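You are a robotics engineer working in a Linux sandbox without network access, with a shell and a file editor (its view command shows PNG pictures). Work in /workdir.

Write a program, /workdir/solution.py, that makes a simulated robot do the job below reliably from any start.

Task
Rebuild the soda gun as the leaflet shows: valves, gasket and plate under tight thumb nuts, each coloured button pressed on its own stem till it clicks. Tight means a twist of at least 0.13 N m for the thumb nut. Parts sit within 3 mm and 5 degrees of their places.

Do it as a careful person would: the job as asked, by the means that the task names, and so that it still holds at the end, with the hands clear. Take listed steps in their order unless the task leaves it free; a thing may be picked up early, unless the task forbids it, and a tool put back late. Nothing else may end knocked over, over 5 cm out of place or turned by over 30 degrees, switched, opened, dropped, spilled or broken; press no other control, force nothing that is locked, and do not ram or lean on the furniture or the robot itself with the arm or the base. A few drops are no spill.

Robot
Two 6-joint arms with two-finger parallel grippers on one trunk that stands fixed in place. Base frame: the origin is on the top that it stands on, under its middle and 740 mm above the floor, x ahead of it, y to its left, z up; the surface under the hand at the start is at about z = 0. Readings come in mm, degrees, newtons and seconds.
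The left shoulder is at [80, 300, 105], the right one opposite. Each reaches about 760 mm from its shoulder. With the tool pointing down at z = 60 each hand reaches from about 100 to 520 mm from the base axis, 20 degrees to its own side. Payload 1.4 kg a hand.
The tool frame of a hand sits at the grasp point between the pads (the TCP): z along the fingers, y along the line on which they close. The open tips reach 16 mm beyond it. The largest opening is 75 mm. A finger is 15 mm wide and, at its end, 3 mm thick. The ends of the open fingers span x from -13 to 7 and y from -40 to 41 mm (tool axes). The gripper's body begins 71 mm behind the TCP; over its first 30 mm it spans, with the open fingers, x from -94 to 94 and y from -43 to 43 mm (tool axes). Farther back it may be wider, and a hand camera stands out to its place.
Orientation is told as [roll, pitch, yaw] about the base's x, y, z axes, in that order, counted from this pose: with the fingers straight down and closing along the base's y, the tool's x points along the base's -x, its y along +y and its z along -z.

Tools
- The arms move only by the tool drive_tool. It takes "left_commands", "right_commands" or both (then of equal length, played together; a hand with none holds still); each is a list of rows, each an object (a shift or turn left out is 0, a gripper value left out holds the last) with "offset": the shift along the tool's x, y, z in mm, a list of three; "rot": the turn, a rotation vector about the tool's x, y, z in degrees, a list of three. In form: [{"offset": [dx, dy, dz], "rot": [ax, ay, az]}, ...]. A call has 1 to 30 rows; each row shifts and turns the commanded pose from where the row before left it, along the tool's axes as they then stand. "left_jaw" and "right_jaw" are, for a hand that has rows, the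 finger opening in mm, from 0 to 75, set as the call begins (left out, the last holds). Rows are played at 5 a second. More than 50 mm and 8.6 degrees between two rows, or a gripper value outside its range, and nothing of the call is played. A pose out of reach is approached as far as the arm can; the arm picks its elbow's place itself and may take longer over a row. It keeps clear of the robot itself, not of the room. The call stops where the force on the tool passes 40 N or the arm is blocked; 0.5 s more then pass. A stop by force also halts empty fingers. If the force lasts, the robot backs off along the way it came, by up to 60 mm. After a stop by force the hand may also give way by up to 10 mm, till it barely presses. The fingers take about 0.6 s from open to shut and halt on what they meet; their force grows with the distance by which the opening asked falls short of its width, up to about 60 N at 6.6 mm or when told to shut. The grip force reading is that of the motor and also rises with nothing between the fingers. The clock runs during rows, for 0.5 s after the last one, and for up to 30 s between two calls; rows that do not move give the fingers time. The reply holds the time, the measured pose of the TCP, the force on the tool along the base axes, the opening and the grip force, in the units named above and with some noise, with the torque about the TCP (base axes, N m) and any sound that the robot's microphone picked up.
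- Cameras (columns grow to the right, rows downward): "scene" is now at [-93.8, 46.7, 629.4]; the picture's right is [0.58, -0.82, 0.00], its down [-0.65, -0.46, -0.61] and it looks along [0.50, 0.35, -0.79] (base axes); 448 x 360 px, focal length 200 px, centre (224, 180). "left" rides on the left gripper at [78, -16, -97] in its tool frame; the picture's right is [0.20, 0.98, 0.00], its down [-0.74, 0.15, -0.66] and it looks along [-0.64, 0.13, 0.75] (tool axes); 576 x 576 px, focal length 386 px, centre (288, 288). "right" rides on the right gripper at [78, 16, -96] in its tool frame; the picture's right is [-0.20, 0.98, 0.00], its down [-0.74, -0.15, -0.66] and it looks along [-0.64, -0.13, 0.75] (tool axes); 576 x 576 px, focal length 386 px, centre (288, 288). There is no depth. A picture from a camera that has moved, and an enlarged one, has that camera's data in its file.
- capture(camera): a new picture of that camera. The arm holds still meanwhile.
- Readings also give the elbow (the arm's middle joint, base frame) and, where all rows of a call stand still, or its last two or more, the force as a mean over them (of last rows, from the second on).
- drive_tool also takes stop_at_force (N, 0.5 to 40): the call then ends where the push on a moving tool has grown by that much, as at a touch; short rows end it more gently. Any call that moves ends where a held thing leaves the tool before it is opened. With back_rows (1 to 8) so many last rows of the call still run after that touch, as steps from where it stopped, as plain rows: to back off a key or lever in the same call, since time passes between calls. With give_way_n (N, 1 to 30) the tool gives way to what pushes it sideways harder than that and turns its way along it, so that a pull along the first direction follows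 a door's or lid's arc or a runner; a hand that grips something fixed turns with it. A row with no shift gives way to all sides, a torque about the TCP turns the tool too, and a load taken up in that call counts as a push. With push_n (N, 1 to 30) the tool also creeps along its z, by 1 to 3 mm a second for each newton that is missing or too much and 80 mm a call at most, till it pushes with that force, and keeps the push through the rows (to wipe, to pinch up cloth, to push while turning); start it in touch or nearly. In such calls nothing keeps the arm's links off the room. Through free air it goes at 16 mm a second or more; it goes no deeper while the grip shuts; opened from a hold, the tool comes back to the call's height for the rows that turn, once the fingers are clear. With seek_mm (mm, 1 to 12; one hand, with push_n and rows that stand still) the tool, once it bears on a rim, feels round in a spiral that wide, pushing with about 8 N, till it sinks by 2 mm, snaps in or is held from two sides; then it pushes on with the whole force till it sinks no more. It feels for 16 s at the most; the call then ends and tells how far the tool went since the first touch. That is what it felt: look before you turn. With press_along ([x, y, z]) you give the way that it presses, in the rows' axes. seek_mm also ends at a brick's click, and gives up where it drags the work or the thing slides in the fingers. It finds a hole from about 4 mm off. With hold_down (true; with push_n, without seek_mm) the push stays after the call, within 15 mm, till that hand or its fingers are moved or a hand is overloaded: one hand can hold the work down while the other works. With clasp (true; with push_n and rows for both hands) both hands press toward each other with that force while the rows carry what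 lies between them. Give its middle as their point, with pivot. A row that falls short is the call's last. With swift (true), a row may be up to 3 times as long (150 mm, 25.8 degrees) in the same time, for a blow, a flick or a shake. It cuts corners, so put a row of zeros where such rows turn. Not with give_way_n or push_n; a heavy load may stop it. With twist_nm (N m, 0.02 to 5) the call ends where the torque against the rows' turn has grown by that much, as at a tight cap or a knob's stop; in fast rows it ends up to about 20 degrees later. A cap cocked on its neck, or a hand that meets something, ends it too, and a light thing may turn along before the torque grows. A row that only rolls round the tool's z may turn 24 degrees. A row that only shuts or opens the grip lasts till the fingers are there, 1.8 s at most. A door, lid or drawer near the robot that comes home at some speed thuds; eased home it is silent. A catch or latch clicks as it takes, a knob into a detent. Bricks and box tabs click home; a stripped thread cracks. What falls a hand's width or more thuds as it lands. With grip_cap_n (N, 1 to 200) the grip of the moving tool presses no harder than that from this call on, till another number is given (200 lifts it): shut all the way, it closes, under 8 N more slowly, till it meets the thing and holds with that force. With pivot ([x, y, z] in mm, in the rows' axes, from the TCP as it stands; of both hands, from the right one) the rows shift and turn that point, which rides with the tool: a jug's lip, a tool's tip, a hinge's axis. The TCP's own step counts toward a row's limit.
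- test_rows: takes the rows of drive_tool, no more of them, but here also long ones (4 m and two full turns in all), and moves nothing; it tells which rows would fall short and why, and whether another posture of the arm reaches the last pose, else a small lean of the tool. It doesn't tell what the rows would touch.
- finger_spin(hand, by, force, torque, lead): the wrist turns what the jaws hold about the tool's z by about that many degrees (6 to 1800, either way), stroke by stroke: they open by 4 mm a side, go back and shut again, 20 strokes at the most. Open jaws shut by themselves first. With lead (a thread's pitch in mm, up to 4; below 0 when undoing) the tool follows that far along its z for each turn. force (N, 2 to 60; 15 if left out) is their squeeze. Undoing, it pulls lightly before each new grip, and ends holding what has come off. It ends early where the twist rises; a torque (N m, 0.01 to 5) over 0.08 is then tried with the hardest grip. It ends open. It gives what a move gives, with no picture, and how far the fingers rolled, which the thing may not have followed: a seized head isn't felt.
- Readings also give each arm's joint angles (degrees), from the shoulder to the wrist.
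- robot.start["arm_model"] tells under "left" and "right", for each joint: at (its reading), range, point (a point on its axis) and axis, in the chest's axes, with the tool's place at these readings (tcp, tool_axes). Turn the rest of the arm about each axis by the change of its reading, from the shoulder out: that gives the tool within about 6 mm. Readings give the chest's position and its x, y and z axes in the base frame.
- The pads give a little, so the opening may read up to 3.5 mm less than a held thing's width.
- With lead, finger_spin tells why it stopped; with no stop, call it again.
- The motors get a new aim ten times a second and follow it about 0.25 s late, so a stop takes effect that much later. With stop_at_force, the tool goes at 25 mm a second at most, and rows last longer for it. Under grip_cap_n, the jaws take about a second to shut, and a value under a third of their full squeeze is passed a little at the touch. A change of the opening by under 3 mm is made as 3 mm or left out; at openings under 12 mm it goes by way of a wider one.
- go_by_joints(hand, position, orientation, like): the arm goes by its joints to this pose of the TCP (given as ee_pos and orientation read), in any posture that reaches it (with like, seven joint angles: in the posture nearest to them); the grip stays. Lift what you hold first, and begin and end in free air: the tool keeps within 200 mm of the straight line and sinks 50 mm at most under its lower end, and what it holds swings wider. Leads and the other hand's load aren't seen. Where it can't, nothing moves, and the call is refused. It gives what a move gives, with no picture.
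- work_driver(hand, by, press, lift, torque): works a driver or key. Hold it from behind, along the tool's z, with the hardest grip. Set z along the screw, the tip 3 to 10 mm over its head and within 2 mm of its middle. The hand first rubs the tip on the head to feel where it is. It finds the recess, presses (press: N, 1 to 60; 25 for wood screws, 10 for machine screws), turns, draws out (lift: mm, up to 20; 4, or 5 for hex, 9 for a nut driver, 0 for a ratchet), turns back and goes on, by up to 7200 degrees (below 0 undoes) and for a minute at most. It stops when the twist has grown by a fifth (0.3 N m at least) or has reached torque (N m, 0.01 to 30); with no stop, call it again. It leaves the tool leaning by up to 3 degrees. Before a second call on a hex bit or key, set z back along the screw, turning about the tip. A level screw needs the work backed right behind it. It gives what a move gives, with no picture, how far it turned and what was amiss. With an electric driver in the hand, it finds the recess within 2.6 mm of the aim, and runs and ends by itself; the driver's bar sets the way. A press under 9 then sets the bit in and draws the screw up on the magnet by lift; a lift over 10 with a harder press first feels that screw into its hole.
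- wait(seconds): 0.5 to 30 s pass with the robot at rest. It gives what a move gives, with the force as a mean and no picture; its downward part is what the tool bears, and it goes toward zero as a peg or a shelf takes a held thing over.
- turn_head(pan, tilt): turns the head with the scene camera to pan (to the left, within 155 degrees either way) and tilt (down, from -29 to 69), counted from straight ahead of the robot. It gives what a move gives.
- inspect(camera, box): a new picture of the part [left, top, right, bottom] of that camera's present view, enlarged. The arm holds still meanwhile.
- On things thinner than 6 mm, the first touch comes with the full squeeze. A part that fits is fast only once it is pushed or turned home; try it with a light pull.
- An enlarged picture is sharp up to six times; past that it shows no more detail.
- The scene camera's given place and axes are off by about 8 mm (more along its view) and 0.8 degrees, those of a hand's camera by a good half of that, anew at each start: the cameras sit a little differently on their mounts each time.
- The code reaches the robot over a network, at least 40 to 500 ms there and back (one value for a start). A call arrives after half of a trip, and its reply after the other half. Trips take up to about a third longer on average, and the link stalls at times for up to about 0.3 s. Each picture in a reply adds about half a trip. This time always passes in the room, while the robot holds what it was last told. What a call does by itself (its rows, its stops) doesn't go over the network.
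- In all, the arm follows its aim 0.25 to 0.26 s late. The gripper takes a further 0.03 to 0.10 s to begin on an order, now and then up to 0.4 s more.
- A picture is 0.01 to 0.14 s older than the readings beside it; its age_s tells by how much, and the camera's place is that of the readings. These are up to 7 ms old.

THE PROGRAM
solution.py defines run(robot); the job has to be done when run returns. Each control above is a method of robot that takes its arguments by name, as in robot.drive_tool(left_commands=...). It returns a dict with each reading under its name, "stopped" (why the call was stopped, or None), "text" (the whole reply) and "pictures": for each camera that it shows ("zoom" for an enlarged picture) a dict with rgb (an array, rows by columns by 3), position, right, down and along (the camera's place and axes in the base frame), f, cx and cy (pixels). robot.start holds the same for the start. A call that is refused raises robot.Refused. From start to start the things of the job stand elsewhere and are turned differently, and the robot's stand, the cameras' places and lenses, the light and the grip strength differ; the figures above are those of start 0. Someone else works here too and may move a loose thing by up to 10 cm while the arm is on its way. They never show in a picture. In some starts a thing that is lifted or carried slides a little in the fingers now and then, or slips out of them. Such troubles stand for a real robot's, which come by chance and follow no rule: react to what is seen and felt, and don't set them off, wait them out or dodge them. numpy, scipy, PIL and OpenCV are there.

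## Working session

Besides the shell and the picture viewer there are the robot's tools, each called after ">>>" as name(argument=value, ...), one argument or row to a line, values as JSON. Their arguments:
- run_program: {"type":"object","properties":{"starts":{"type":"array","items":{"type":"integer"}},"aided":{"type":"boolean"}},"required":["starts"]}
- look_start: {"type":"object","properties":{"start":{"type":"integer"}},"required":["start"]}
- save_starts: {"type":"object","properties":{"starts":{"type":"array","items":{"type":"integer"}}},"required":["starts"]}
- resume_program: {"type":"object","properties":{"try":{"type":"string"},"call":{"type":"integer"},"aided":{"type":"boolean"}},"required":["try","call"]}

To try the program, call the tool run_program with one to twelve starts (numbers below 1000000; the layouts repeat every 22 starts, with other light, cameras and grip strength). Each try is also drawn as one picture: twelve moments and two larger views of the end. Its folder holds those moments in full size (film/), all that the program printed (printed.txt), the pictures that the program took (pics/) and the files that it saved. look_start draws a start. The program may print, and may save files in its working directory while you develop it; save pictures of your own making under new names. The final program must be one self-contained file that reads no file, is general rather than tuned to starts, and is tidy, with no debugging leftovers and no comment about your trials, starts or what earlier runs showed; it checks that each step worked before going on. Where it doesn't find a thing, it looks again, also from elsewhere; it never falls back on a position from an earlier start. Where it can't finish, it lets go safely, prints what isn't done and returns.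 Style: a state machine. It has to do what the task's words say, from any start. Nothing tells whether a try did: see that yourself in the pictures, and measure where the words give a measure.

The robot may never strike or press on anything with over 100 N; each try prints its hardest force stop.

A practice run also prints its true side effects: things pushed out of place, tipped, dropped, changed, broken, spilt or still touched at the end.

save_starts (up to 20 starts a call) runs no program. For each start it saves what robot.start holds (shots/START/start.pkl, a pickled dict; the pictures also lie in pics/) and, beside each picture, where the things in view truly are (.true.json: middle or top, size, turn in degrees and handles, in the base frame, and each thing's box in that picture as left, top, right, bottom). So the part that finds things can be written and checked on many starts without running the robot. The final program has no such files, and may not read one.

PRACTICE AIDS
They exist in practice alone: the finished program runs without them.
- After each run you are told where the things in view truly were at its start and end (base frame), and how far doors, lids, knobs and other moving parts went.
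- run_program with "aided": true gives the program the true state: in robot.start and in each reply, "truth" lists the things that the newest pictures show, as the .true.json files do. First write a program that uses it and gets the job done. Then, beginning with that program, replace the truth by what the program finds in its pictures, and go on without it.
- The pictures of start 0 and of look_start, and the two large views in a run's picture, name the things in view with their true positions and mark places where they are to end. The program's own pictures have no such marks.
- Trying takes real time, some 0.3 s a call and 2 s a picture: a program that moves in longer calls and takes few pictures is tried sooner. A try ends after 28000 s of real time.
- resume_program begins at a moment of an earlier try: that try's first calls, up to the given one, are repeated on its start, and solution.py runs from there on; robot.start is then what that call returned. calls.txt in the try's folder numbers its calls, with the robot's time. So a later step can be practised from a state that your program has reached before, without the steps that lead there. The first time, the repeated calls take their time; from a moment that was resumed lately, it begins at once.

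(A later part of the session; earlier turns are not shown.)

```bash
cd /workdir; python3 -c "
import json,glob,collections
for s in range(20):
    seen={}
    for f in glob.glob(f'shots/{s}/pics/*.true.json'):
        for t in json.load(open(f))['things']:
            k=(t['name'],tuple(t.get('middle',t.get('top',[]))))
            seen[k]=t
    print('---',s)
    for k,t in sorted(seen.items()):
        if any(w in k[0] for w in ['smok','snuff','slate','rim','torch','chim','ice']): continue
        print('  ',{a:b for a,b in t.items() if a!='box'})
" | head -150
```

```text
--- 0
   {'name': 'button plate', 'centre': [458.0, 100.0, 14.0], 'size': [178.0, 57.0, 4.0], 'yaw': -87.0, 'tilt': 0, 'foot_top_z': [12.0, 16.0]}
   {'name': 'gasket rest', 'centre': [475.0, 329.0, 6.0], 'size': [130.0, 60.0, 12.0], 'yaw': -89.0, 'tilt': 0, 'foot_top_z': [0.0, 12.0]}
   {'name': 'gun gasket', 'centre': [475.0, 329.0, 13.0], 'size': [178.0, 57.0, 2.0], 'yaw': -89.0, 'tilt': 0, 'foot_top_z': [12.0, 15.0]}
   {'name': 'plate rest', 'centre': [458.0, 100.0, 6.0], 'size': [130.0, 60.0, 12.0], 'yaw': -87.0, 'tilt': 0, 'foot_top_z': [0.0, 12.0]}
   {'name': 'soda gun leaflet', 'centre': [632.0, 274.0, 133.0], 'size': [420.0, 193.0, 265.0], 'yaw': -90.0, 'tilt': 0, 'foot_top_z': [0.0, 265.0]}
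   {'name': 'thumb nut', 'centre': [218.0, 182.0, 10.0], 'size': [21.0, 21.0, 20.0], 'yaw': 172.0, 'tilt': 0, 'foot_top_z': [0.0, 20.0]}
   {'name': 'valve holder', 'centre': [370.0, 495.0, 9.0], 'size': [75.0, 165.0, 18.0], 'yaw': -90.0, 'tilt': 0, 'foot_top_z': [0.0, 18.0]}
   {'name': 'valve spool', 'centre': [485.0, 513.0, 19.0], 'size': [10.0, 10.0, 37.0], 'yaw': -64.0, 'tilt': 0, 'foot_top_z': [0.0, 37.0]}
--- 1
   {'name': 'button plate', 'centre': [472.0, 72.0, 14.0], 'size': [178.0, 57.0, 4.0], 'yaw': -92.0, 'tilt': 0, 'foot_top_z': [12.0, 16.0]}
   {'name': 'gasket rest', 'centre': [466.0, 322.0, 6.0], 'size': [130.0, 60.0, 12.0], 'yaw': -85.0, 'tilt': 0, 'foot_top_z': [0.0, 12.0]}
   {'name': 'green button', 'centre': [443.0, 205.0, 7.0], 'size': [15.0, 15.0, 14.0], 'yaw': -11.0, 'tilt': 0, 'foot_top_z': [0.0, 14.0]}
   {'name': 'gun gasket', 'centre': [466.0, 322.0, 13.0], 'size': [178.0, 57.0, 2.0], 'yaw': -85.0, 'tilt': 0, 'foot_top_z': [12.0, 15.0]}
   {'name': 'plate rest', 'centre': [472.0, 72.0, 6.0], 'size': [130.0, 60.0, 12.0], 'yaw': -92.0, 'tilt': 0, 'foot_top_z': [0.0, 12.0]}
   {'name': 'soda gun leaflet', 'centre': [624.0, 281.0, 133.0], 'size': [420.0, 193.0, 265.0], 'yaw': -89.0, 'tilt': 0, 'foot_top_z': [0.0, 265.0]}
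   {'name': 'valve holder', 'centre': [370.0, 495.0, 9.0], 'size': [75.0, 165.0, 18.0], 'yaw': -90.0, 'tilt': 0, 'foot_top_z': [0.0, 18.0]}
   {'name': 'valve spool', 'centre': [480.0, 454.0, 19.0], 'size': [10.0, 10.0, 37.0], 'yaw': 5.0, 'tilt': 0, 'foot_top_z': [0.0, 37.0]}
--- 2
   {'name': 'button plate', 'centre': [477.0, 89.0, 14.0], 'size': [178.0, 57.0, 4.0], 'yaw': -83.0, 'tilt': 0, 'foot_top_z': [12.0, 16.0]}
   {'name': 'gasket rest', 'centre': [480.0, 310.0, 6.0], 'size': [130.0, 60.0, 12.0], 'yaw': -89.0, 'tilt': 0, 'foot_top_z': [0.0, 12.0]}
   {'name': 'gun gasket', 'centre': [480.0, 310.0, 13.0], 'size': [178.0, 57.0, 2.0], 'yaw': -89.0, 'tilt': 0, 'foot_top_z': [12.0, 15.0]}
   {'name': 'soda gun leaflet', 'centre': [629.0, 280.0, 133.0], 'size': [420.0, 193.0, 265.0], 'yaw': -90.0, 'tilt': 0, 'foot_top_z': [0.0, 265.0]}
   {'name': 'thumb nut', 'centre': [119.0, 55.0, 10.0], 'size': [21.0, 21.0, 20.0], 'yaw': 78.0, 'tilt': 0, 'foot_top_z': [0.0, 20.0]}
   {'name': 'valve holder', 'centre': [370.0, 495.0, 9.0], 'size': [75.0, 165.0, 18.0], 'yaw': -90.0, 'tilt': 0, 'foot_top_z': [0.0, 18.0]}
   {'name': 'valve spool', 'centre': [502.0, 499.0, 19.0], 'size': [10.0, 10.0, 37.0], 'yaw': 169.0, 'tilt': 0, 'foot_top_z': [0.0, 37.0]}
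--- 3
   {'name': 'brown button', 'centre': [137.0, 59.0, 7.0], 'size': [15.0, 15.0, 14.0], 'yaw': -67.0, 'tilt': 0, 'foot_top_z': [0.0, 14.0]}
   {'name': 'button plate', 'centre': [475.0, 130.0, 14.0], 'size': [178.0, 57.0, 4.0], 'yaw': -90.0, 'tilt': 0, 'foot_top_z': [12.0, 16.0]}
   {'name': 'gasket rest', 'centre': [473.0, 326.0, 6.0], 'size': [130.0, 60.0, 12.0], 'yaw': -91.0, 'tilt': 0, 'foot_top_z': [0.0, 12.0]}
   {'name': 'green button', 'centre': [499.0, 556.0, 7.0], 'size': [15.0, 15.0, 14.0], 'yaw': 156.0, 'tilt': 0, 'foot_top_z': [0.0, 14.0]}
   {'name': 'gun gasket', 'centre': [473.0, 326.0, 13.0], 'size': [178.0, 57.0, 2.0], 'yaw': -91.0, 'tilt': 0, 'foot_top_z': [12.0, 15.0]}
   {'name': 'plate rest', 'centre': [475.0, 130.0, 6.0], 'size': [130.0, 60.0, 12.0], 'yaw': -90.0, 'tilt': 0, 'foot_top_z': [0.0, 12.0]}
   {'name': 'soda gun leaflet', 'centre': [625.0, 283.0, 133.0], 'size': [420.0, 193.0, 265.0], 'yaw': -88.0, 'tilt': 0, 'foot_top_z': [0.0, 265.0]}
   {'name': 'thumb nut', 'centre': [212.0, 181.0, 10.0], 'size': [21.0, 21.0, 20.0], 'yaw': 179.0, 'tilt': 0, 'foot_top_z': [0.0, 20.0]}
   {'name': 'valve spool', 'centre': [414.0, 244.0, 19.0], 'size': [10.0, 10.0, 37.0], 'yaw': -18.0, 'tilt': 0, 'foot_top_z': [0.0, 37.0]}
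--- 4
   {'name': 'button plate', 'centre': [464.0, 129.0, 14.0], 'size': [178.0, 57.0, 4.0], 'yaw': -88.0, 'tilt': 0, 'foot_top_z': [12.0, 16.0]}
   {'name': 'gasket rest', 'centre': [475.0, 340.0, 6.0], 'size': [130.0, 60.0, 12.0], 'yaw': -90.0, 'tilt': 0, 'foot_top_z': [0.0, 12.0]}
   {'name': 'gun gasket', 'centre': [475.0, 340.0, 13.0], 'size': [178.0, 57.0, 2.0], 'yaw': -90.0, 'tilt': 0, 'foot_top_z': [12.0, 15.0]}
   {'name': 'plate rest', 'centre': [464.0, 129.0, 6.0], 'size': [130.0, 60.0, 12.0], 'yaw': -88.0, 'tilt': 0, 'foot_top_z': [0.0, 12.0]}
   {'name': 'soda gun leaflet', 'centre': [629.0, 280.0, 133.0], 'size': [420.0, 193.0, 265.0], 'yaw': -90.0, 'tilt': 0, 'foot_top_z': [0.0, 265.0]}
   {'name': 'thumb nut', 'centre': [419.0, 335.0, 10.0], 'size': [21.0, 21.0, 20.0], 'yaw': -7.0, 'tilt': 0, 'foot_top_z': [0.0, 20.0]}
   {'name': 'valve holder', 'centre': [370.0, 495.0, 9.0], 'size': [75.0, 165.0, 18.0], 'yaw': -90.0, 'tilt': 0, 'foot_top_z': [0.0, 18.0]}
   {'name': 'valve spool', 'centre': [485.0, 463.0, 19.0], 'size': [10.0, 10.0, 37.0], 'yaw': 137.0, 'tilt': 0, 'foot_top_z': [0.0, 37.0]}
--- 5
   {'name': 'button plate', 'centre': [470.0, 127.0, 14.0], 'size': [178.0, 57.0, 4.0], 'yaw': -96.0, 'tilt': 0, 'foot_top_z': [12.0, 16.0]}
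   {'name': 'green button', 'centre': [365.0, 606.0, 7.0], 'size': [15.0, 15.0, 14.0], 'yaw': 117.0, 'tilt': 0, 'foot_top_z': [0.0, 14.0]}
   {'name': 'gun gasket', 'centre': [453.0, 337.0, 13.0], 'size': [178.0, 57.0, 2.0], 'yaw': -85.0, 'tilt': 0, 'foot_top_z': [12.0, 15.0]}
   {'name': 'valve holder', 'centre': [370.0, 495.0, 9.0], 'size': [75.0, 165.0, 18.0], 'yaw': -90.0, 'tilt': 0, 'foot_top_z': [0.0, 18.0]}
   {'name': 'valve spool', 'centre': [444.0, 608.0, 19.0], 'size': [10.0, 10.0, 37.0], 'yaw': 9.0, 'tilt': 0, 'foot_top_z': [0.0, 37.0]}
--- 6
   {'name': 'button plate', 'centre': [487.0, 91.0, 14.0], 'size': [178.0, 57.0, 4.0], 'yaw': -91.0, 'tilt': 0, 'foot_top_z': [12.0, 16.0]}
   {'name': 'gun gasket', 'centre': [490.0, 286.0, 13.0], 'size': [178.0, 57.0, 2.0], 'yaw': -90.0, 'tilt': 0, 'foot_top_z': [12.0, 15.0]}
   {'name': 'thumb nut', 'centre': [143.0, 306.0, 10.0], 'size': [21.0, 21.0, 20.0], 'yaw': 28.0, 'tilt': 0, 'foot_top_z': [0.0, 20.0]}
   {'name': 'valve holder', 'centre': [375.0, 483.0, 9.0], 'size': [75.0, 165.0, 18.0], 'yaw': -91.0, 'tilt': 0, 'foot_top_z': [0.0, 18.0]}
   {'name': 'valve spool', 'centre': [443.0, 601.0, 19.0], 'size': [10.0, 10.0, 37.0], 'yaw': 9.0, 'tilt': 0, 'foot_top_z': [0.0, 37.0]}
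--- 7
   {'name': 'button plate', 'centre': [475.0, 130.0, 14.0], 'size': [178.0, 57.0, 4.0], 'yaw': -90.0, 'tilt': 0, 'foot_top_z': [12.0, 16.0]}
   {'name': 'gasket rest', 'centre': [478.0, 334.0, 6.0], 'size': [130.0, 60.0, 12.0], 'yaw': -93.0, 'tilt': 0, 'foot_top_z': [0.0, 12.0]}
   {'name': 'gun gasket', 'centre': [478.0, 334.0, 13.0], 'size': [178.0, 57.0, 2.0], 'yaw': -93.0, 'tilt': 0, 'foot_top_z': [12.0, 15.0]}
   {'name': 'plate rest', 'centre': [475.0, 130.0, 6.0], 'size': [130.0, 60.0, 12.0], 'yaw': -90.0, 'tilt': 0, 'foot_top_z': [0.0, 12.0]}
   {'name': 'soda gun leaflet', 'centre': [627.0, 342.0, 133.0], 'size': [420.0, 193.0, 265.0], 'yaw': -91.0, 'tilt': 0, 'foot_top_z': [0.0, 265.0]}
   {'name': 'thumb nut', 'centre': [144.0, 94.0, 10.0], 'size': [21.0, 21.0, 20.0], 'yaw': -91.0, 'tilt': 0, 'foot_top_z': [0.0, 20.0]}
   {'name': 'valve holder', 'centre': [370.0, 495.0, 9.0], 'size': [75.0, 165.0, 18.0], 'yaw': -90.0, 'tilt': 0, 'foot_top_z': [0.0, 18.0]}
   {'name': 'valve spool', 'centre': [422.0, 237.0, 19.0], 'size': [10.0, 10.0, 37.0], 'yaw': -103.0, 'tilt': 0, 'foot_top_z': [0.0, 37.0]}
--- 8
   {'name': 'button plate', 'centre': [477.0, 102.0, 14.0], 'size': [178.0, 57.0, 4.0], 'yaw': -86.0, 'tilt': 0, 'foot_top_z': [12.0, 16.0]}
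   {'name': 'gasket rest', 'centre': [475.0, 340.0, 6.0], 'size': [130.0, 60.0, 12.0], 'yaw': -90.0, 'tilt': 0, 'foot_top_z': [0.0, 12.0]}
   {'name': 'gun gasket', 'centre': [475.0, 340.0, 13.0], 'size': [178.0, 57.0, 2.0], 'yaw': -90.0, 'tilt': 0, 'foot_top_z': [12.0, 15.0]}
   {'name': 'plate rest', 'centre': [477.0, 102.0, 6.0], 'size': [130.0, 60.0, 12.0], 'yaw': -86.0, 'tilt': 0, 'foot_top_z': [0.0, 12.0]}
   {'name': 'soda gun leaflet', 'centre': [627.0, 280.0, 133.0], 'size': [420.0, 193.0, 265.0], 'yaw': -91.0, 'tilt': 0, 'foot_top_z': [0.0, 265.0]}
   {'name': 'thumb nut', 'centre': [118.0, 185.0, 10.0], 'size': [21.0, 21.0, 20.0], 'yaw': -172.0, 'tilt': 0, 'foot_top_z': [0.0, 20.0]}
   {'name': 'valve holder', 'centre': [370.0, 495.0, 9.0], 'size': [75.0, 165.0, 18.0], 'yaw': -90.0, 'tilt': 0, 'foot_top_z': [0.0, 18.0]}
   {'name': 'valve spool', 'centre': [410.0, 270.0, 19.0], 'size': [10.0, 10.0, 37.0], 'yaw': 130.0, 'tilt': 0, 'foot_top_z': [0.0, 37.0]}
--- 9
   {'name': 'button plate', 'centre': [486.0, 130.0, 14.0], 'size': [178.0, 57.0, 4.0], 'yaw': -90.0, 'tilt': 0, 'foot_top_z': [12.0, 16.0]}
   {'name': 'gasket rest', 'centre': [485.0, 351.0, 6.0], 'size': [130.0, 60.0, 12.0], 'yaw': -90.0, 'tilt': 0, 'foot_top_z': [0.0, 12.0]}
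   {'name': 'gun gasket', 'centre': [485.0, 351.0, 13.0], 'size': [178.0, 57.0, 2.0], 'yaw': -90.0, 'tilt': 0, 'foot_top_z': [12.0, 15.0]}
   {'name': 'plate rest', 'centre': [486.0, 130.0, 6.0], 'size': [130.0, 60.0, 12.0], 'yaw': -90.0, 'tilt': 0, 'foot_top_z': [0.0, 12.0]}
   {'name': 'soda gun leaflet', 'centre': [629.0, 280.0, 133.0], 'size': [420.0, 193.0, 265.0], 'yaw': -90.0, 'tilt': 0, 'foot_top_z': [0.0, 265.0]}
   {'name': 'thumb nut', 'centre': [270.0, 134.0, 10.0], 'size': [21.0, 21.0, 20.0], 'yaw': 71.0, 'tilt': 0, 'foot_top_z': [0.0, 20.0]}
   {'name': 'valve holder', 'centre': [370.0, 495.0, 9.0], 'size': [75.0, 165.0, 18.0], 'yaw': -90.0, 'tilt': 0, 'foot_top_z': [0.0, 18.0]}
   {'name': 'valve spool', 'centre': [408.0, 159.0, 19.0], 'size': [10.0, 10.0, 37.0], 'yaw': -59.0, 'tilt': 0, 'foot_top_z': [0.0, 37.0]}
--- 10
   {'name': 'button plate', 'centre': [464.0, 132.0, 14.0], 'size': [178.0, 57.0, 4.0], 'yaw': -94.0, 'tilt': 0, 'foot_top_z': [12.0, 16.0]}
   {'name': 'gasket rest', 'centre': [475.0, 340.0, 6.0], 'size': [130.0, 60.0, 12.0], 'yaw': -90.0, 'tilt': 0, 'foot_top_z': [0.0, 12.0]}
   {'name': 'gun gasket', 'centre': [475.0, 340.0, 13.0], 'size': [178.0, 57.0, 2.0], 'yaw': -90.0, 'tilt': 0, 'foot_top_z': [12.0, 15.0]}
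   {'name': 'plate rest', 'centre': [464.0, 132.0, 6.0], 'size': [130.0, 60.0, 12.0], 'yaw': -94.0, 'tilt': 0, 'foot_top_z': [0.0, 12.0]}
   {'name': 'soda gun leaflet', 'centre': [621.0, 240.0, 133.0], 'size': [420.0, 193.0, 265.0], 'yaw': -91.0, 'tilt': 0, 'foot_top_z': [0.0, 265.0]}
   {'name': 'valve holder', 'centre': [370.0, 495.0, 9.0], 'size': [75.0, 165.0, 18.0], 'yaw': -90.0, 'tilt': 0, 'foot_top_z': [0.0, 18.0]}
   {'name': 'valve spool', 'centre': [519.0, 494.0, 19.0], 'size': [10.0, 10.0, 37.0], 'yaw': 147.0, 'tilt': 0, 'foot_top_z': [0.0, 37.0]}
   {'name': 'white button', 'centre': [404.0, 431.0, 7.0], 'size': [15.0, 15.0, 14.0], 'yaw': -121.0, 'tilt': 0, 'foot_top_z': [0.0, 14.0]}
--- 11
   {'name': 'button plate', 'centre': [464.0, 90.0, 14.0], 'size': [178.0, 57.0, 4.0], 'yaw': -93.0, 'tilt': 0, 'foot_top_z': [12.0, 16.0]}
   {'name': 'gasket rest', 'centre': [471.0, 309.0, 6.0], 'size': [130.0, 60.0, 12.0], 'yaw': -88.0, 'tilt': 0, 'foot_top_z': [0.0, 12.0]}
   {'name': 'green button', 'centre': [408.0, 374.0, 7.0], 'size': [15.0, 15.0, 14.0], 'yaw': 130.0, 'tilt': 0, 'foot_top_z': [0.0, 14.0]}
   {'name': 'gun gasket', 'centre': [471.0, 309.0, 13.0], 'size': [178.0, 57.0, 2.0], 'yaw': -88.0, 'tilt': 0, 'foot_top_z': [12.0, 15.0]}
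   {'name': 'purple button', 'centre': [409.0, 243.0, 7.0], 'size': [15.0, 15.0, 14.0], 'yaw': -144.0, 'tilt': 0, 'foot_top_z': [0.0, 14.0]}
   {'name': 'soda gun leaflet', 'centre': [629.0, 280.0, 133.0], 'size': [420.0, 193.0, 265.0], 'yaw': -90.0, 'tilt': 0, 'foot_top_z': [0.0, 265.0]}
   {'name': 'thumb nut', 'centre': [191.0, 128.0, 10.0], 'size': [21.0, 21.0, 20.0], 'yaw': 63.0, 'tilt': 0, 'foot_top_z': [0.0, 20.0]}
   {'name': 'valve holder', 'centre': [370.0, 495.0, 9.0], 'size': [75.0, 165.0, 18.0], 'yaw': -90.0, 'tilt': 0, 'foot_top_z': [0.0, 18.0]}
   {'name': 'valve spool', 'centre': [407.0, 201.0, 19.0], 'size': [10.0, 10.0, 37.0], 'yaw': 33.0, 'tilt': 0, 'foot_top_z': [0.0, 37.0]}
--- 12
   {'name': 'button plate', 'centre': [475.0, 130.0, 14.0], 'size': [178.0, 57.0, 4.0], 'yaw': -90.0, 'tilt': 0, 'foot_top_z': [12.0, 16.0]}
   {'name': 'gasket rest', 'centre': [475.0, 340.0, 6.0], 'size': [130.0, 60.0, 12.0], 'yaw': -90.0, 'tilt': 0, 'foot_top_z': [0.0, 12.0]}
   {'name': 'green button', 'centre': [416.0, 261.0, 7.0], 'size': [15.0, 15.0, 14.0], 'yaw': 119.0, 'tilt': 0, 'foot_top_z': [0.0, 14.0]}
   {'name': 'gun gasket', 'centre': [475.0, 340.0, 13.0], 'size': [178.0, 57.0, 2.0], 'yaw': -90.0, 'tilt': 0, 'foot_top_z': [12.0, 15.0]}
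   {'name': 'plate rest', 'centre': [475.0, 130.0, 6.0], 'size': [130.0, 60.0, 12.0], 'yaw': -90.0, 'tilt': 0, 'foot_top_z': [0.0, 12.0]}
   {'name': 'soda gun leaflet', 'centre': [631.0, 274.0, 133.0], 'size': [420.0, 193.0, 265.0], 'yaw': -90.0, 'tilt': 0, 'foot_top_z': [0.0, 265.0]}
   {'name': 'thumb nut', 'centre': [414.0, 138.0, 10.0], 'size': [21.0, 21.0, 20.0], 'yaw': 164.0, 'tilt': 0, 'foot_top_z': [0.0, 20.0]}
   {'name': 'valve holder', 'centre': [370.0, 495.0, 9.0], 'size': [75.0, 165.0, 18.0], 'yaw': -90.0, 'tilt': 0, 'foot_top_z': [0.0, 18.0]}
   {'name': 'valve spool', 'centre': [423.0, 421.0, 19.0], 'size': [10.0, 10.0, 37.0], 'yaw': 27.0, 'tilt': 0, 'foot_top_z': [0.0, 37.0]}
--- 13
   {'name': 'button plate', 'centre': [463.0, 85.0, 14.0], 'size': [178.0, 57.0, 4.0], 'yaw': -89.0, 'tilt': 0, 'foot_top_z': [12.0, 16.0]}
   {'name': 'gasket rest', 'centre': [470.0, 319.0, 6.0], 'size': [130.0, 60.0, 12.0], 'yaw': -90.0, 'tilt': 0, 'foot_top_z': [0.0, 12.0]}
   {'name': 'gun gasket', 'centre': [470.0, 319.0, 13.0], 'size': [178.0, 57.0, 2.0], 'yaw': -90.0, 'tilt': 0, 'foot_top_z': [12.0, 15.0]}
   {'name': 'plate rest', 'centre': [463.0, 85.0, 6.0], 'size': [130.0, 60.0, 12.0], 'yaw': -89.0, 'tilt': 0, 'foot_top_z': [0.0, 12.0]}
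   {'name': 'soda gun leaflet', 'centre': [616.0, 364.0, 133.0], 'size': [420.0, 193.0, 265.0], 'yaw': -90.0, 'tilt': 0, 'foot_top_z': [0.0, 265.0]}
   {'name': 'thumb nut', 'centre': [234.0, 305.0, 10.0], 'size': [21.0, 21.0, 20.0], 'yaw': -153.0, 'tilt': 0, 'foot_top_z': [0.0, 20.0]}
   {'name': 'valve holder', 'centre': [370.0, 495.0, 9.0], 'size': [75.0, 165.0, 18.0], 'yaw': -90.0, 'tilt': 0, 'foot_top_z': [0.0, 18.0]}
   {'name': 'valve spool', 'centre': [481.0, 483.0, 19.0], 'size': [10.0, 10.0, 37.0], 'yaw': -73.0, 'tilt': 0, 'foot_top_z': [0.0, 37.0]}
--- 14
   {'name': 'button plate', 'centre': [483.0, 82.0, 14.0], 'size': [178.0, 57.0, 4.0], 'yaw': -92.0, 'tilt': 0, 'foot_top_z': [12.0, 16.0]}
   {'name': 'gasket rest', 'centre': [470.0, 326.0, 6.0], 'size': [130.0, 60.0, 12.0], 'yaw': -87.0, 'tilt': 0, 'foot_top_z': [0.0, 12.0]}
   {'name': 'gun gasket', 'centre': [470.0, 326.0, 13.0], 'size': [178.0, 57.0, 2.0], 'yaw': -87.0, 'tilt': 0, 'foot_top_z': [12.0, 15.0]}
   {'name': 'red button', 'centre': [490.0, 447.0, 7.0], 'size': [15.0, 15.0, 14.0], 'yaw': -178.0, 'tilt': 0, 'foot_top_z': [0.0, 14.0]}
   {'name': 'soda gun leaflet', 'centre': [629.0, 280.0, 133.0], 'size': [420.0, 193.0, 265.0], 'yaw': -90.0, 'tilt': 0, 'foot_top_z': [0.0, 265.0]}
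   {'name': 'thumb nut', 'centre': [135.0, 219.0, 10.0], 'size': [21.0, 21.0, 20.0], 'yaw': -100.0, 'tilt': 0, 'foot_top_z': [0.0, 20.0]}
   {'name': 'valve spool', 'centre': [410.0, 312.0, 19.0], 'size': [10.0, 10.0, 37.0], 'yaw': -102.0, 'tilt': 0, 'foot_top_z': [0.0, 37.0]}
   {'name': 'yellow button', 'centre': [471.0, 204.0, 7.0], 'size': [15.0, 15.0, 14.0], 'yaw': -145.0, 'tilt': 0, 'foot_top_z': [0.0, 14.0]}
--- 15
   {'name': 'button plate', 'centre': [482.0, 82.0, 14.0], 'size': [178.0, 57.0, 4.0], 'yaw': -92.0, 'tilt': 0, 'foot_top_z': [12.0, 16.0]}
   {'name': 'gun gasket', 'centre': [482.0, 336.0, 13.0], 'size': [178.0, 57.0, 2.0], 'yaw': -91.0, 'tilt': 0, 'foot_top_z': [12.0, 15.0]}
   {'name': 'rocks glass', 'centre': [270.0, -45.0, 42.0], 'size': [67.0, 67.0, 84.0], 'yaw': -90.0, 'tilt': 0, 'foot_top_z': [0.0, 84.0]}
   {'name': 'valve holder', 'centre': [370.0, 495.0, 9.0], 'size': [75.0, 165.0, 18.0], 'yaw': -90.0, 'tilt': 0, 'foot_top_z': [0.0, 18.0]}
   {'name': 'valve spool', 'centre': [380.0, 611.0, 19.0], 'size': [10.0, 10.0, 37.0], 'yaw': 58.0, 'tilt': 0, 'foot_top_z': [0.0, 37.0]}
   {'name': 'white button', 'centre': [297.0, 603.0, 7.0], 'size': [15.0, 15.0, 14.0], 'yaw': -73.0, 'tilt': 0, 'foot_top_z': [0.0, 14.0]}
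--- 16
   {'name': 'button plate', 'centre': [479.0, 136.0, 14.0], 'size': [178.0, 57.0, 4.0], 'yaw': -85.0, 'tilt': 0, 'foot_top_z': [12.0, 16.0]}
   {'name': 'green button', 'centre': [515.0, 535.0, 7.0], 'size': [15.0, 15.0, 14.0], 'yaw': -171.0, 'tilt': 0, 'foot_top_z': [0.0, 14.0]}
   {'name': 'gun gasket', 'centre': [452.0, 347.0, 13.0], 'size': [178.0, 57.0, 2.0], 'yaw': -86.0, 'tilt': 0, 'foot_top_z': [12.0, 15.0]}
   {'name': 'valve holder', 'centre': [370.0, 495.0, 9.0], 'size': [75.0, 165.0, 18.0], 'yaw': -90.0, 'tilt': 0, 'foot_top_z': [0.0, 18.0]}
   {'name': 'valve spool', 'centre': [353.0, 645.0, 19.0], 'size': [10.0, 10.0, 37.0], 'yaw': 154.0, 'tilt': 0, 'foot_top_z': [0.0, 37.0]}
   {'name': 'white button', 'centre': [431.0, 604.0, 7.0], 'size': [15.0, 15.0, 14.0], 'yaw': 66.0, 'tilt': 0, 'foot_top_z': [0.0, 14.0]}
--- 17
   {'name': 'button plate', 'centre': [419.0, 134.0, 14.0], 'size': [178.0, 57.0, 4.0], 'yaw': -86.0, 'tilt': 0, 'foot_top_z': [12.0, 16.0]}
   {'name': 'gasket rest', 'centre': [416.0, 330.0, 6.0], 'size': [130.0, 60.0, 12.0], 'yaw': -89.0, 'tilt': 0, 'foot_top_z': [0.0, 12.0]}
   {'name': 'gun gasket', 'centre': [416.0, 330.0, 13.0], 'size': [178.0, 57.0, 2.0], 'yaw': -89.0, 'tilt': 0, 'foot_top_z': [12.0, 15.0]}
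   {'name': 'plate rest', 'centre': [419.0, 134.0, 6.0], 'size': [130.0, 60.0, 12.0], 'yaw': -86.0, 'tilt': 0, 'foot_top_z': [0.0, 12.0]}
```

```bash
cd /workdir; mkdir -p dev out; cat > dev/sheet.py <<'E'
import pickle,numpy as np,cv2
ims=[];ims2=[]
for s in range(20):
    d=pickle.load(open(f'shots/{s}/start.pkl','rb'))
    a=d['pictures']['scene']['rgb'].copy(); cv2.putText(a,str(s),(5,25),0,0.8,(255,255,0),2); ims.append(a)
    b=cv2.resize(d['pictures']['left']['rgb'],(384,384),interpolation=cv2.INTER_AREA); cv2.putText(b,str(s),(5,25),0,0.8,(255,255,0),2); ims2.append(b)
    print(s,d['head pan, tilt'],d['pictures']['scene']['position'],d['pictures']['scene']['f'],d['pictures']['left']['f'],d['left_ee_pos'],d['right_ee_pos'])
cv2.imwrite('out/scenes.png',np.vstack([np.hstack(ims[i:i+4]) for i in range(0,20,4)])[:,:,::-1])
cv2.imwrite('out/lefts.png',np.vstack([np.hstack(ims2[i:i+5]) for i in range(0,20,5)])[:,:,::-1])
E
python3 dev/sheet.py
```

```text
0 [35.2, 52.5] [-93.8  46.7 629.4] 199.6 385.7 [396.0, 297.1, 109.9] [397.3, -296.8, 118.2]
1 [26.2, 48.6] [-83.6  37.7 635.1] 193.1 385.7 [398.1, 296.0, 109.4] [396.5, -296.7, 118.7]
2 [31.9, 58.9] [-97.8  38.8 620.9] 226.5 385.7 [396.5, 296.8, 113.2] [397.1, -296.6, 118.5]
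3 [25.3, 54.5] [-88.9  33.7 626.7] 227.9 385.7 [398.1, 296.5, 108.9] [397.4, -296.5, 117.9]
4 [15.8, 61.3] [-92.5  19.1 617.9] 168.1 385.7 [396.9, 297.1, 110.0] [396.9, -296.9, 118.3]
5 [35.9, 57.6] [-98.8  44.4 621.3] 194.3 385.7 [187.3, 628.2, 109.3] [397.3, -296.7, 118.5]
6 [34.5, 50.7] [-91.7  46.9 632. ] 210.6 385.7 [187.8, 628.9, 107.9] [398.4, -296.2, 117.0]
7 [18.5, 48.1] [-78.7  27.3 636. ] 193.6 385.7 [397.5, 296.3, 103.0] [397.1, -296.5, 118.0]
8 [37.0, 50.7] [-93.7  49.9 632.1] 207.8 385.7 [397.6, 297.1, 111.5] [395.1, -297.0, 120.6]
9 [37.2, 53.8] [-96.7  48.1 627.7] 206.3 385.7 [397.7, 296.7, 109.7] [397.8, -296.8, 118.0]
10 [30.5, 60.3] [-98.4  36.3 619. ] 176.9 385.7 [393.4, 296.6, 110.2] [397.0, -297.0, 118.0]
11 [18.4, 47.3] [-76.2  27.9 635.1] 200.5 385.7 [398.6, 296.7, 109.7] [396.8, -296.8, 119.5]
12 [34.2, 61.8] [-102.5   39.1  617.3] 184.4 385.7 [397.0, 296.6, 110.0] [396.8, -296.7, 118.4]
13 [26.6, 48.3] [-83.6  38.4 635.6] 225.9 385.7 [396.2, 296.9, 106.8] [399.1, -296.5, 116.7]
14 [35.3, 47.3] [-89.4  50.1 637.2] 193.9 385.7 [396.5, 296.9, 130.4] [397.8, -296.9, 122.8]
15 [28.8, 57.7] [-94.5  36.  622.3] 170.8 385.7 [188.2, 628.9, 105.2] [397.7, -296.6, 117.1]
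16 [17.2, 48.8] [-78.9  25.2 634.8] 180.3 385.7 [187.0, 629.0, 108.8] [397.3, -296.4, 118.3]
17 [25.1, 59.0] [-93.7  31.1 620.8] 192.2 385.7 [398.0, 296.2, 106.9] [397.9, -296.9, 117.8]
18 [33.5, 57.6] [-97.5  41.5 622.6] 232.9 385.7 [396.7, 296.7, 102.4] [400.6, -296.8, 132.2]
19 [36.5, 49.1] [-92.   50.5 634.5] 226.9 385.7 [186.7, 628.7, 109.4] [397.6, -296.2, 117.9]
```

View /workdir/out/scenes.png

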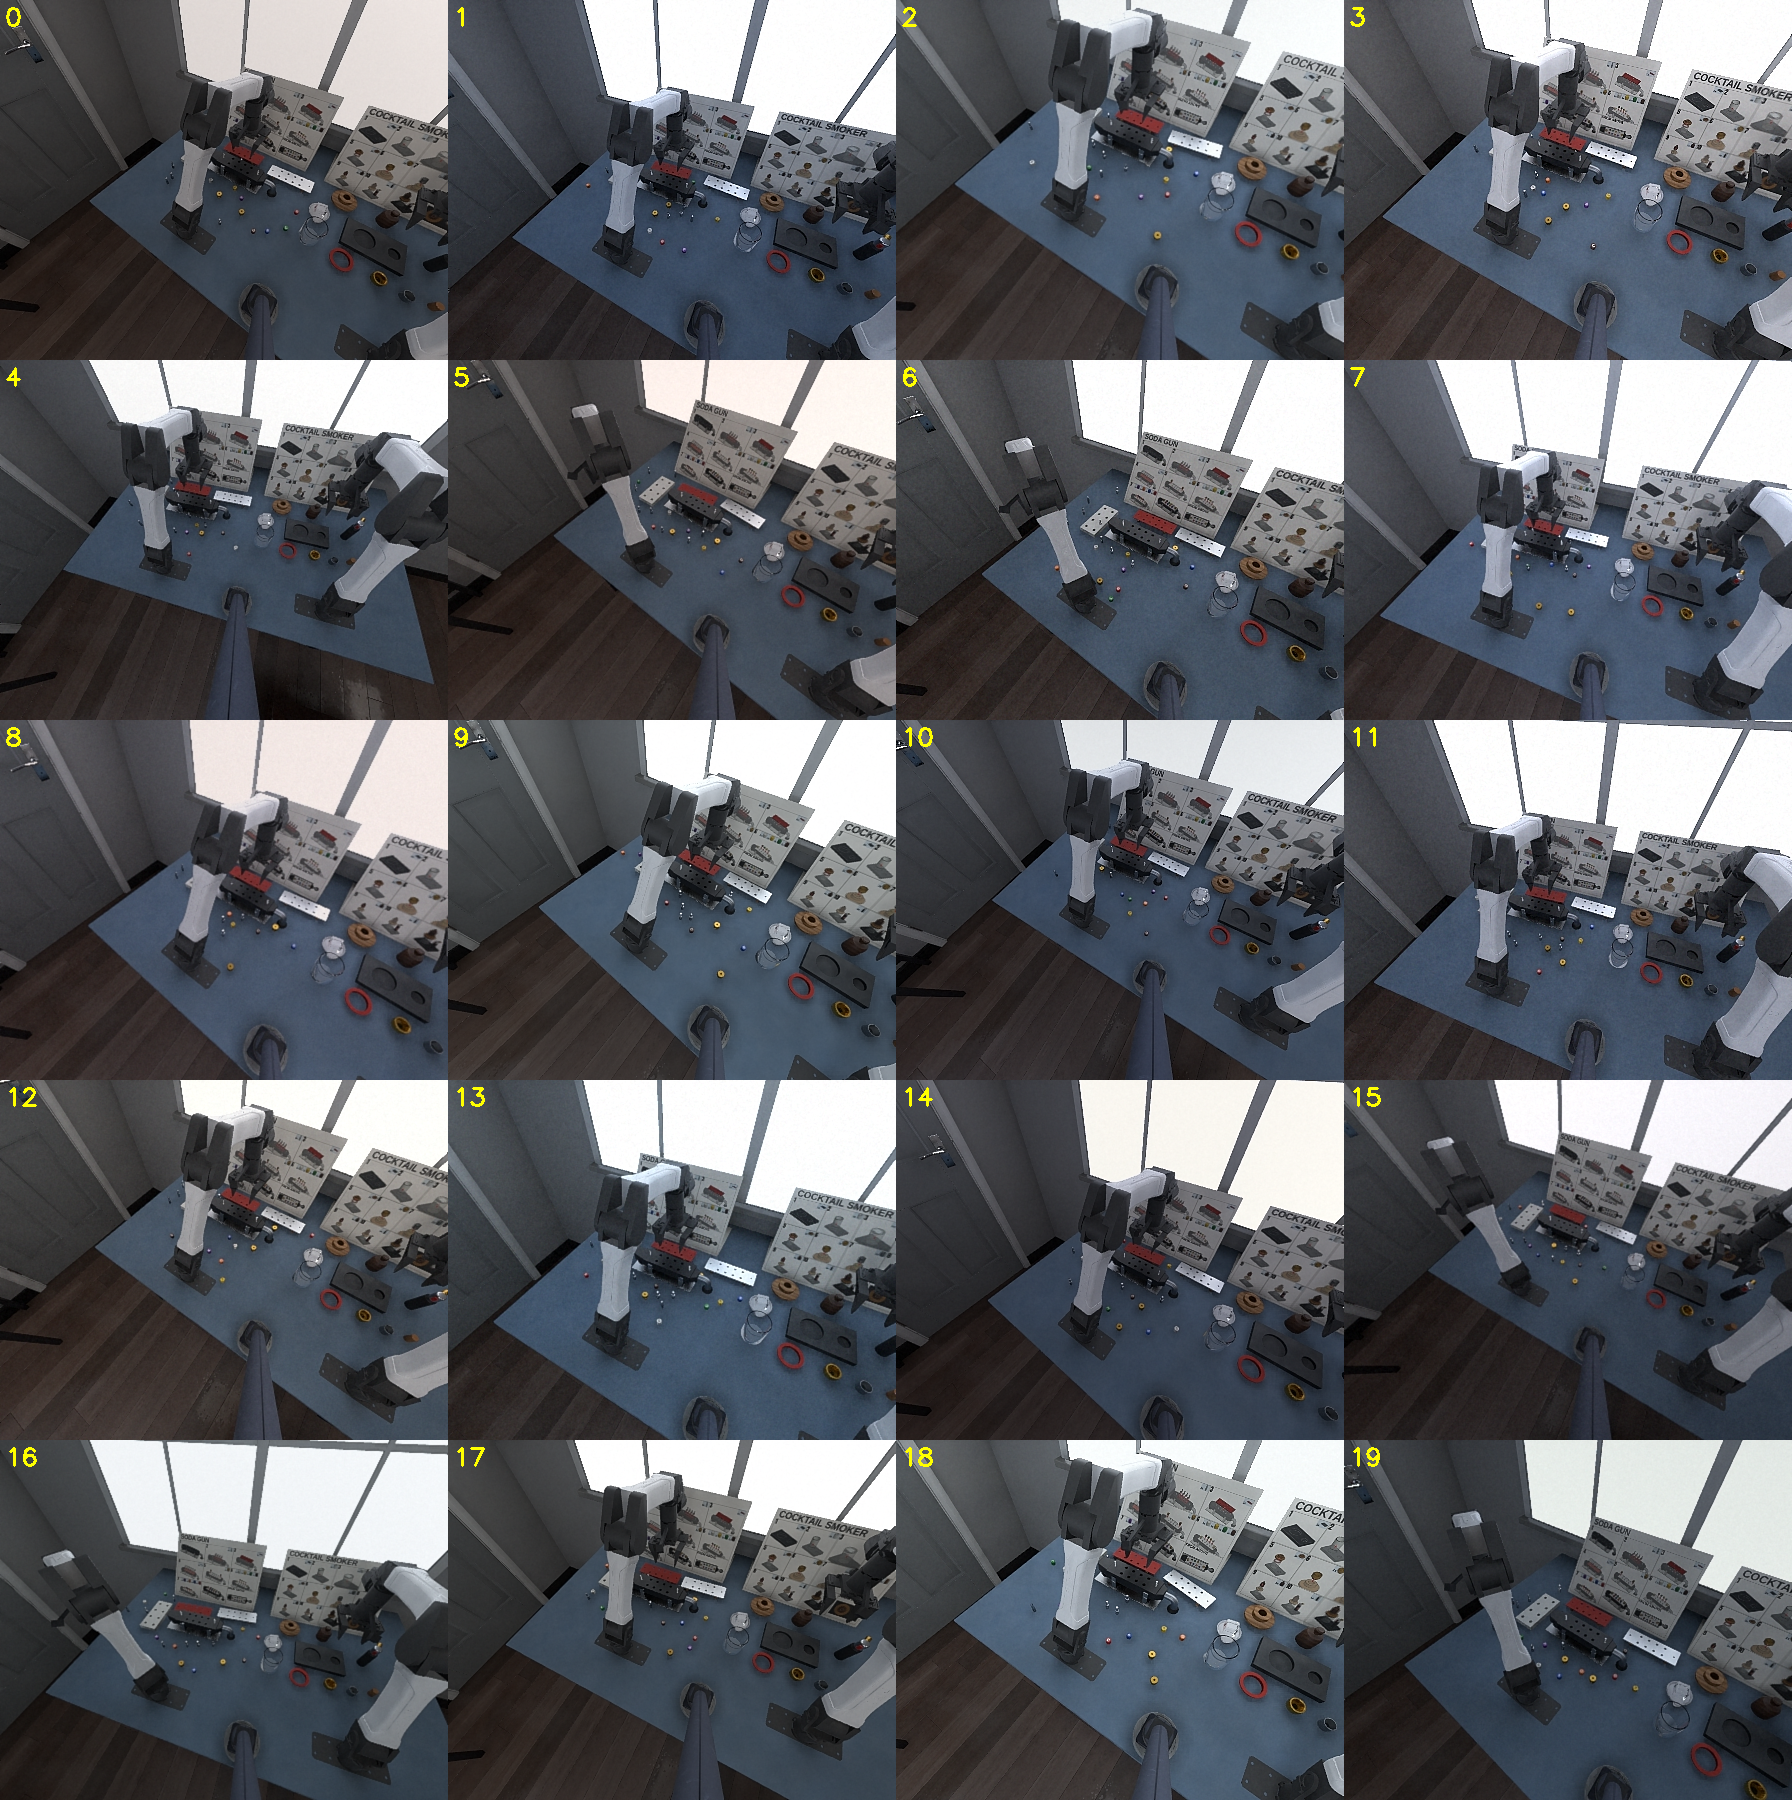

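View /workdir/out/lefts.png

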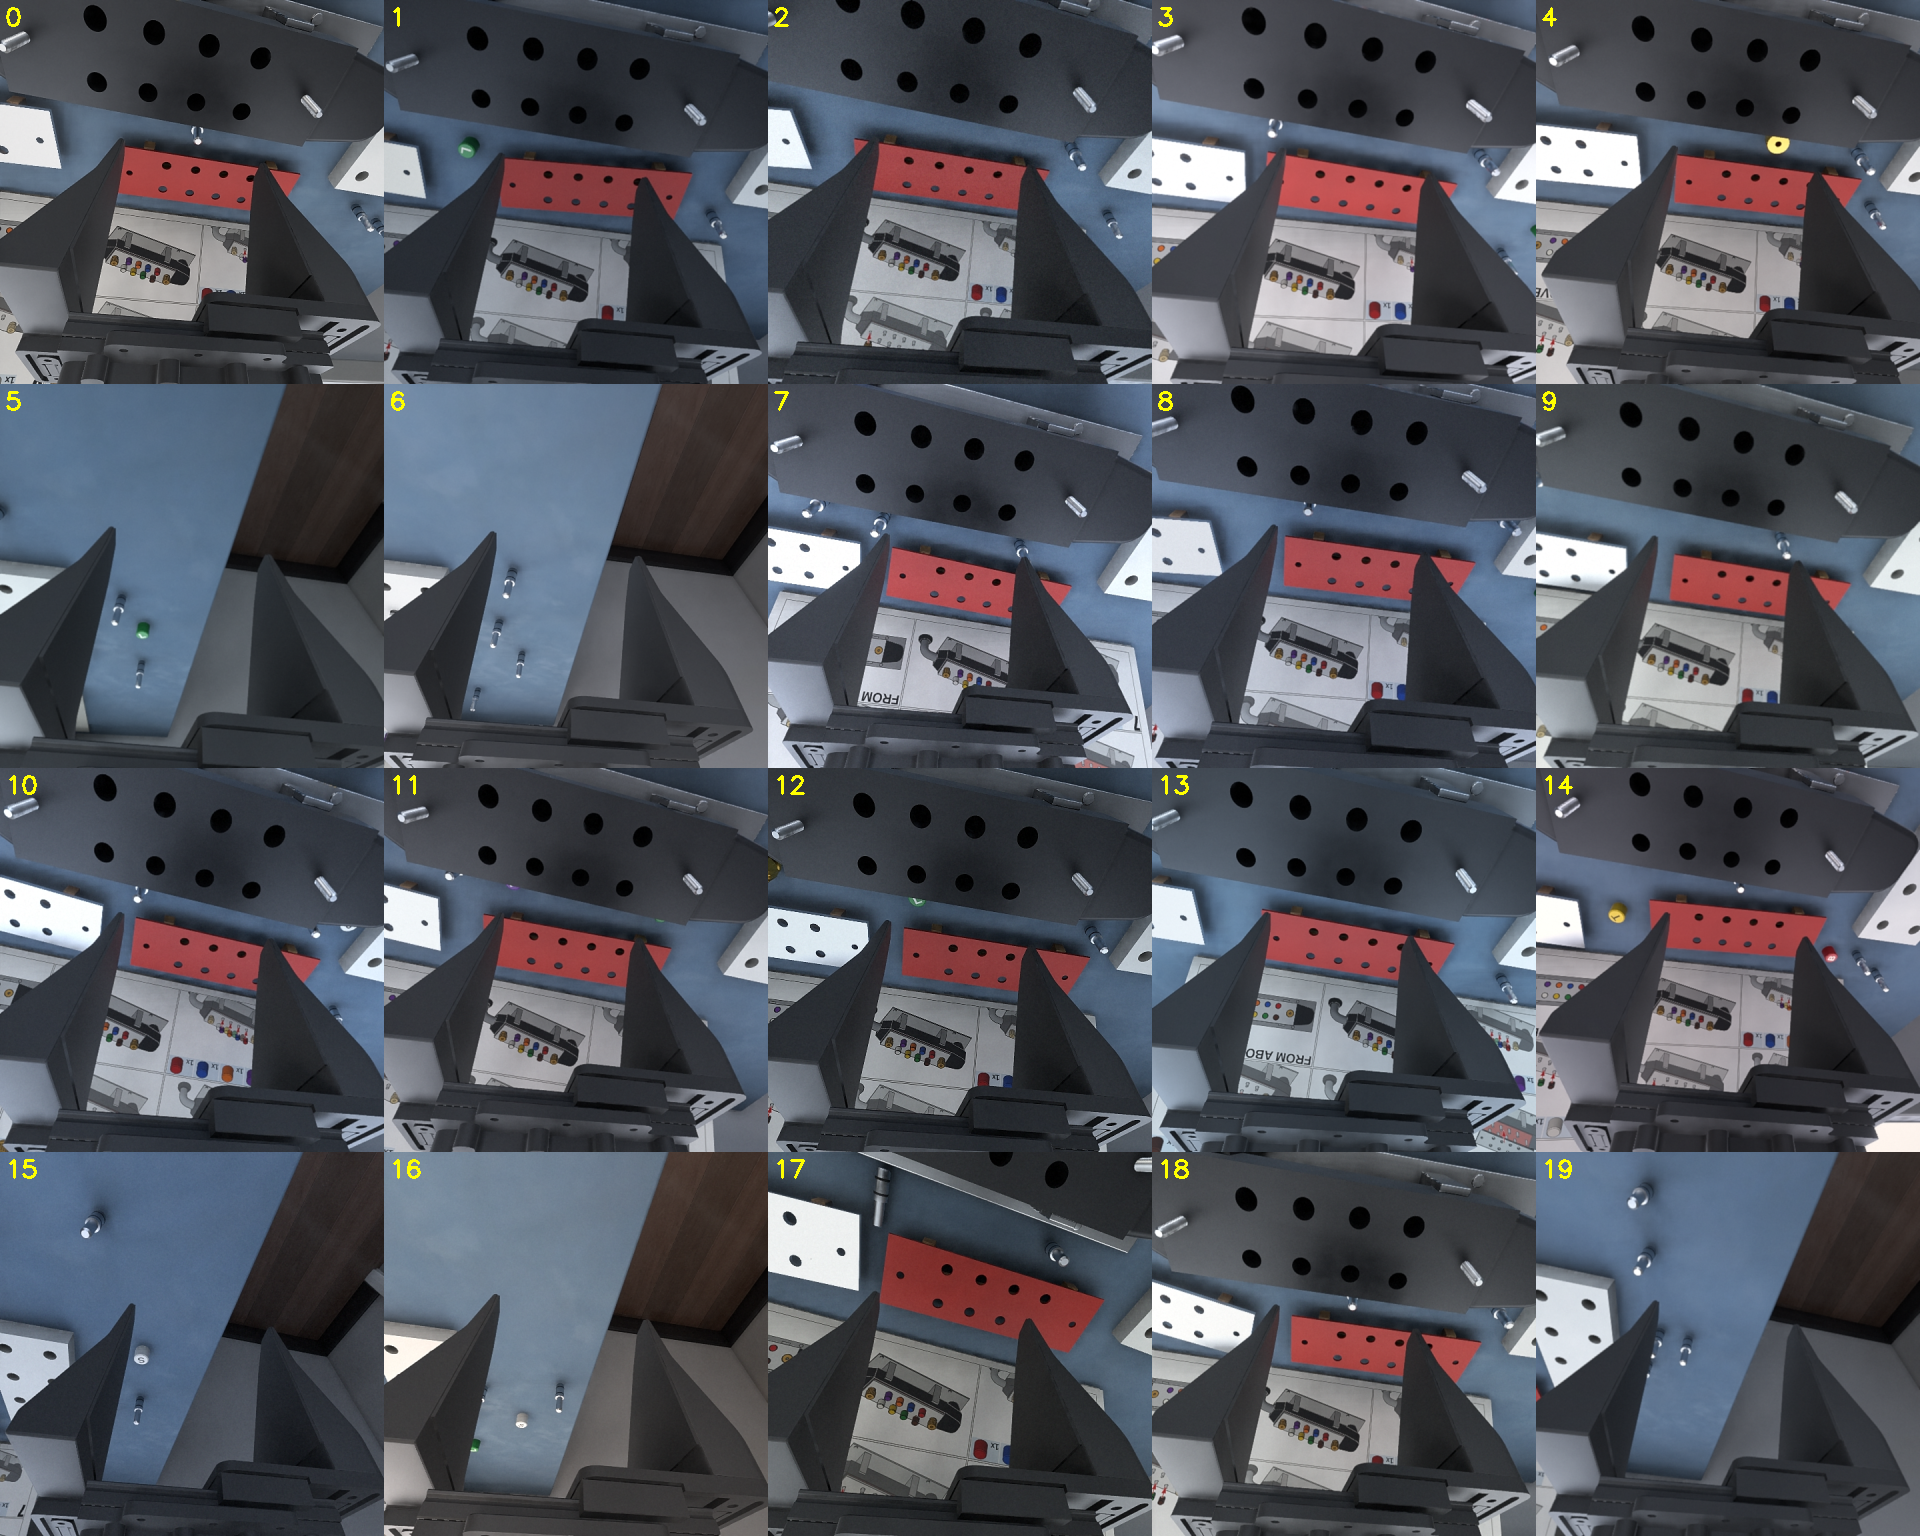

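```bash
cd /workdir; cat > solution.py <<'E'
import numpy as np, pickle, json
from scipy.spatial.transform import Rotation as Rot
R0=np.diag([-1.,1,-1])
def rpy(o): return Rot.from_euler('xyz',o,degrees=True).as_matrix()@R0
def run(robot):
    s=robot.start
    st={'p':np.array(s['left_ee_pos']),'R':rpy(s['left_orientation'])}
    def go(p,o,**k):
        p=np.array(p,float);R=rpy(o)
        rv=Rot.from_matrix(st['R'].T@R).as_rotvec(degrees=True)
        n=int(max(1,np.ceil(np.linalg.norm(p-st['p'])/40),np.ceil(np.linalg.norm(rv)/8)))
        rows=[];Rc=st['R']
        for i in range(n):
            rows.append({'offset':list(map(float,Rc.T@((p-st['p'])/n))),'rot':list(map(float,rv/n))})
            Rc=Rc@Rot.from_rotvec(rv/n,degrees=True).as_matrix()
        r=robot.drive_tool(left_commands=rows,**k)
        st['p'],st['R']=p,R
        print('GO',p,o);print(r['text']);print(r.keys(),list(r['pictures']))
        return r
    go([380,300,220],[0,0,0])
    r=robot.capture(camera='left'); print(r['text']); print(r.keys())
    print(json.dumps(r.get('truth')))
    go([330,300,260],[0,20,0]); robot.capture(camera='left')
    go([300,300,260],[0,35,0]); robot.capture(camera='left')
    go([250,450,220],[0,10,40]); robot.capture(camera='left')
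    go([200,550,220],[0,0,60]); robot.capture(camera='left')
    robot.turn_head(pan=20,tilt=35)
    r=robot.capture(camera='scene')
    c=r['pictures']['scene']
    def proj(P):
        d=np.array(P)-c['position'];z=d@c['along'];return c['cx']+c['f']*(d@c['right'])/z,c['cy']+c['f']*(d@c['down'])/z
    u,v=proj([630,280,133])
    r=robot.inspect(camera='scene',box=[int(u-65),int(v-55),int(u+65),int(v+55)]); print(r['text']); print({k:(v if k!='rgb' else v.shape) for k,v in r['pictures']['zoom'].items()})
    for du in(-60,0):
        for dv in(-50,0):
            robot.inspect(camera='scene',box=[int(u+du-5),int(v+dv-5),int(u+du+65),int(v+dv+55)])
E
```

```text
(no output)
```

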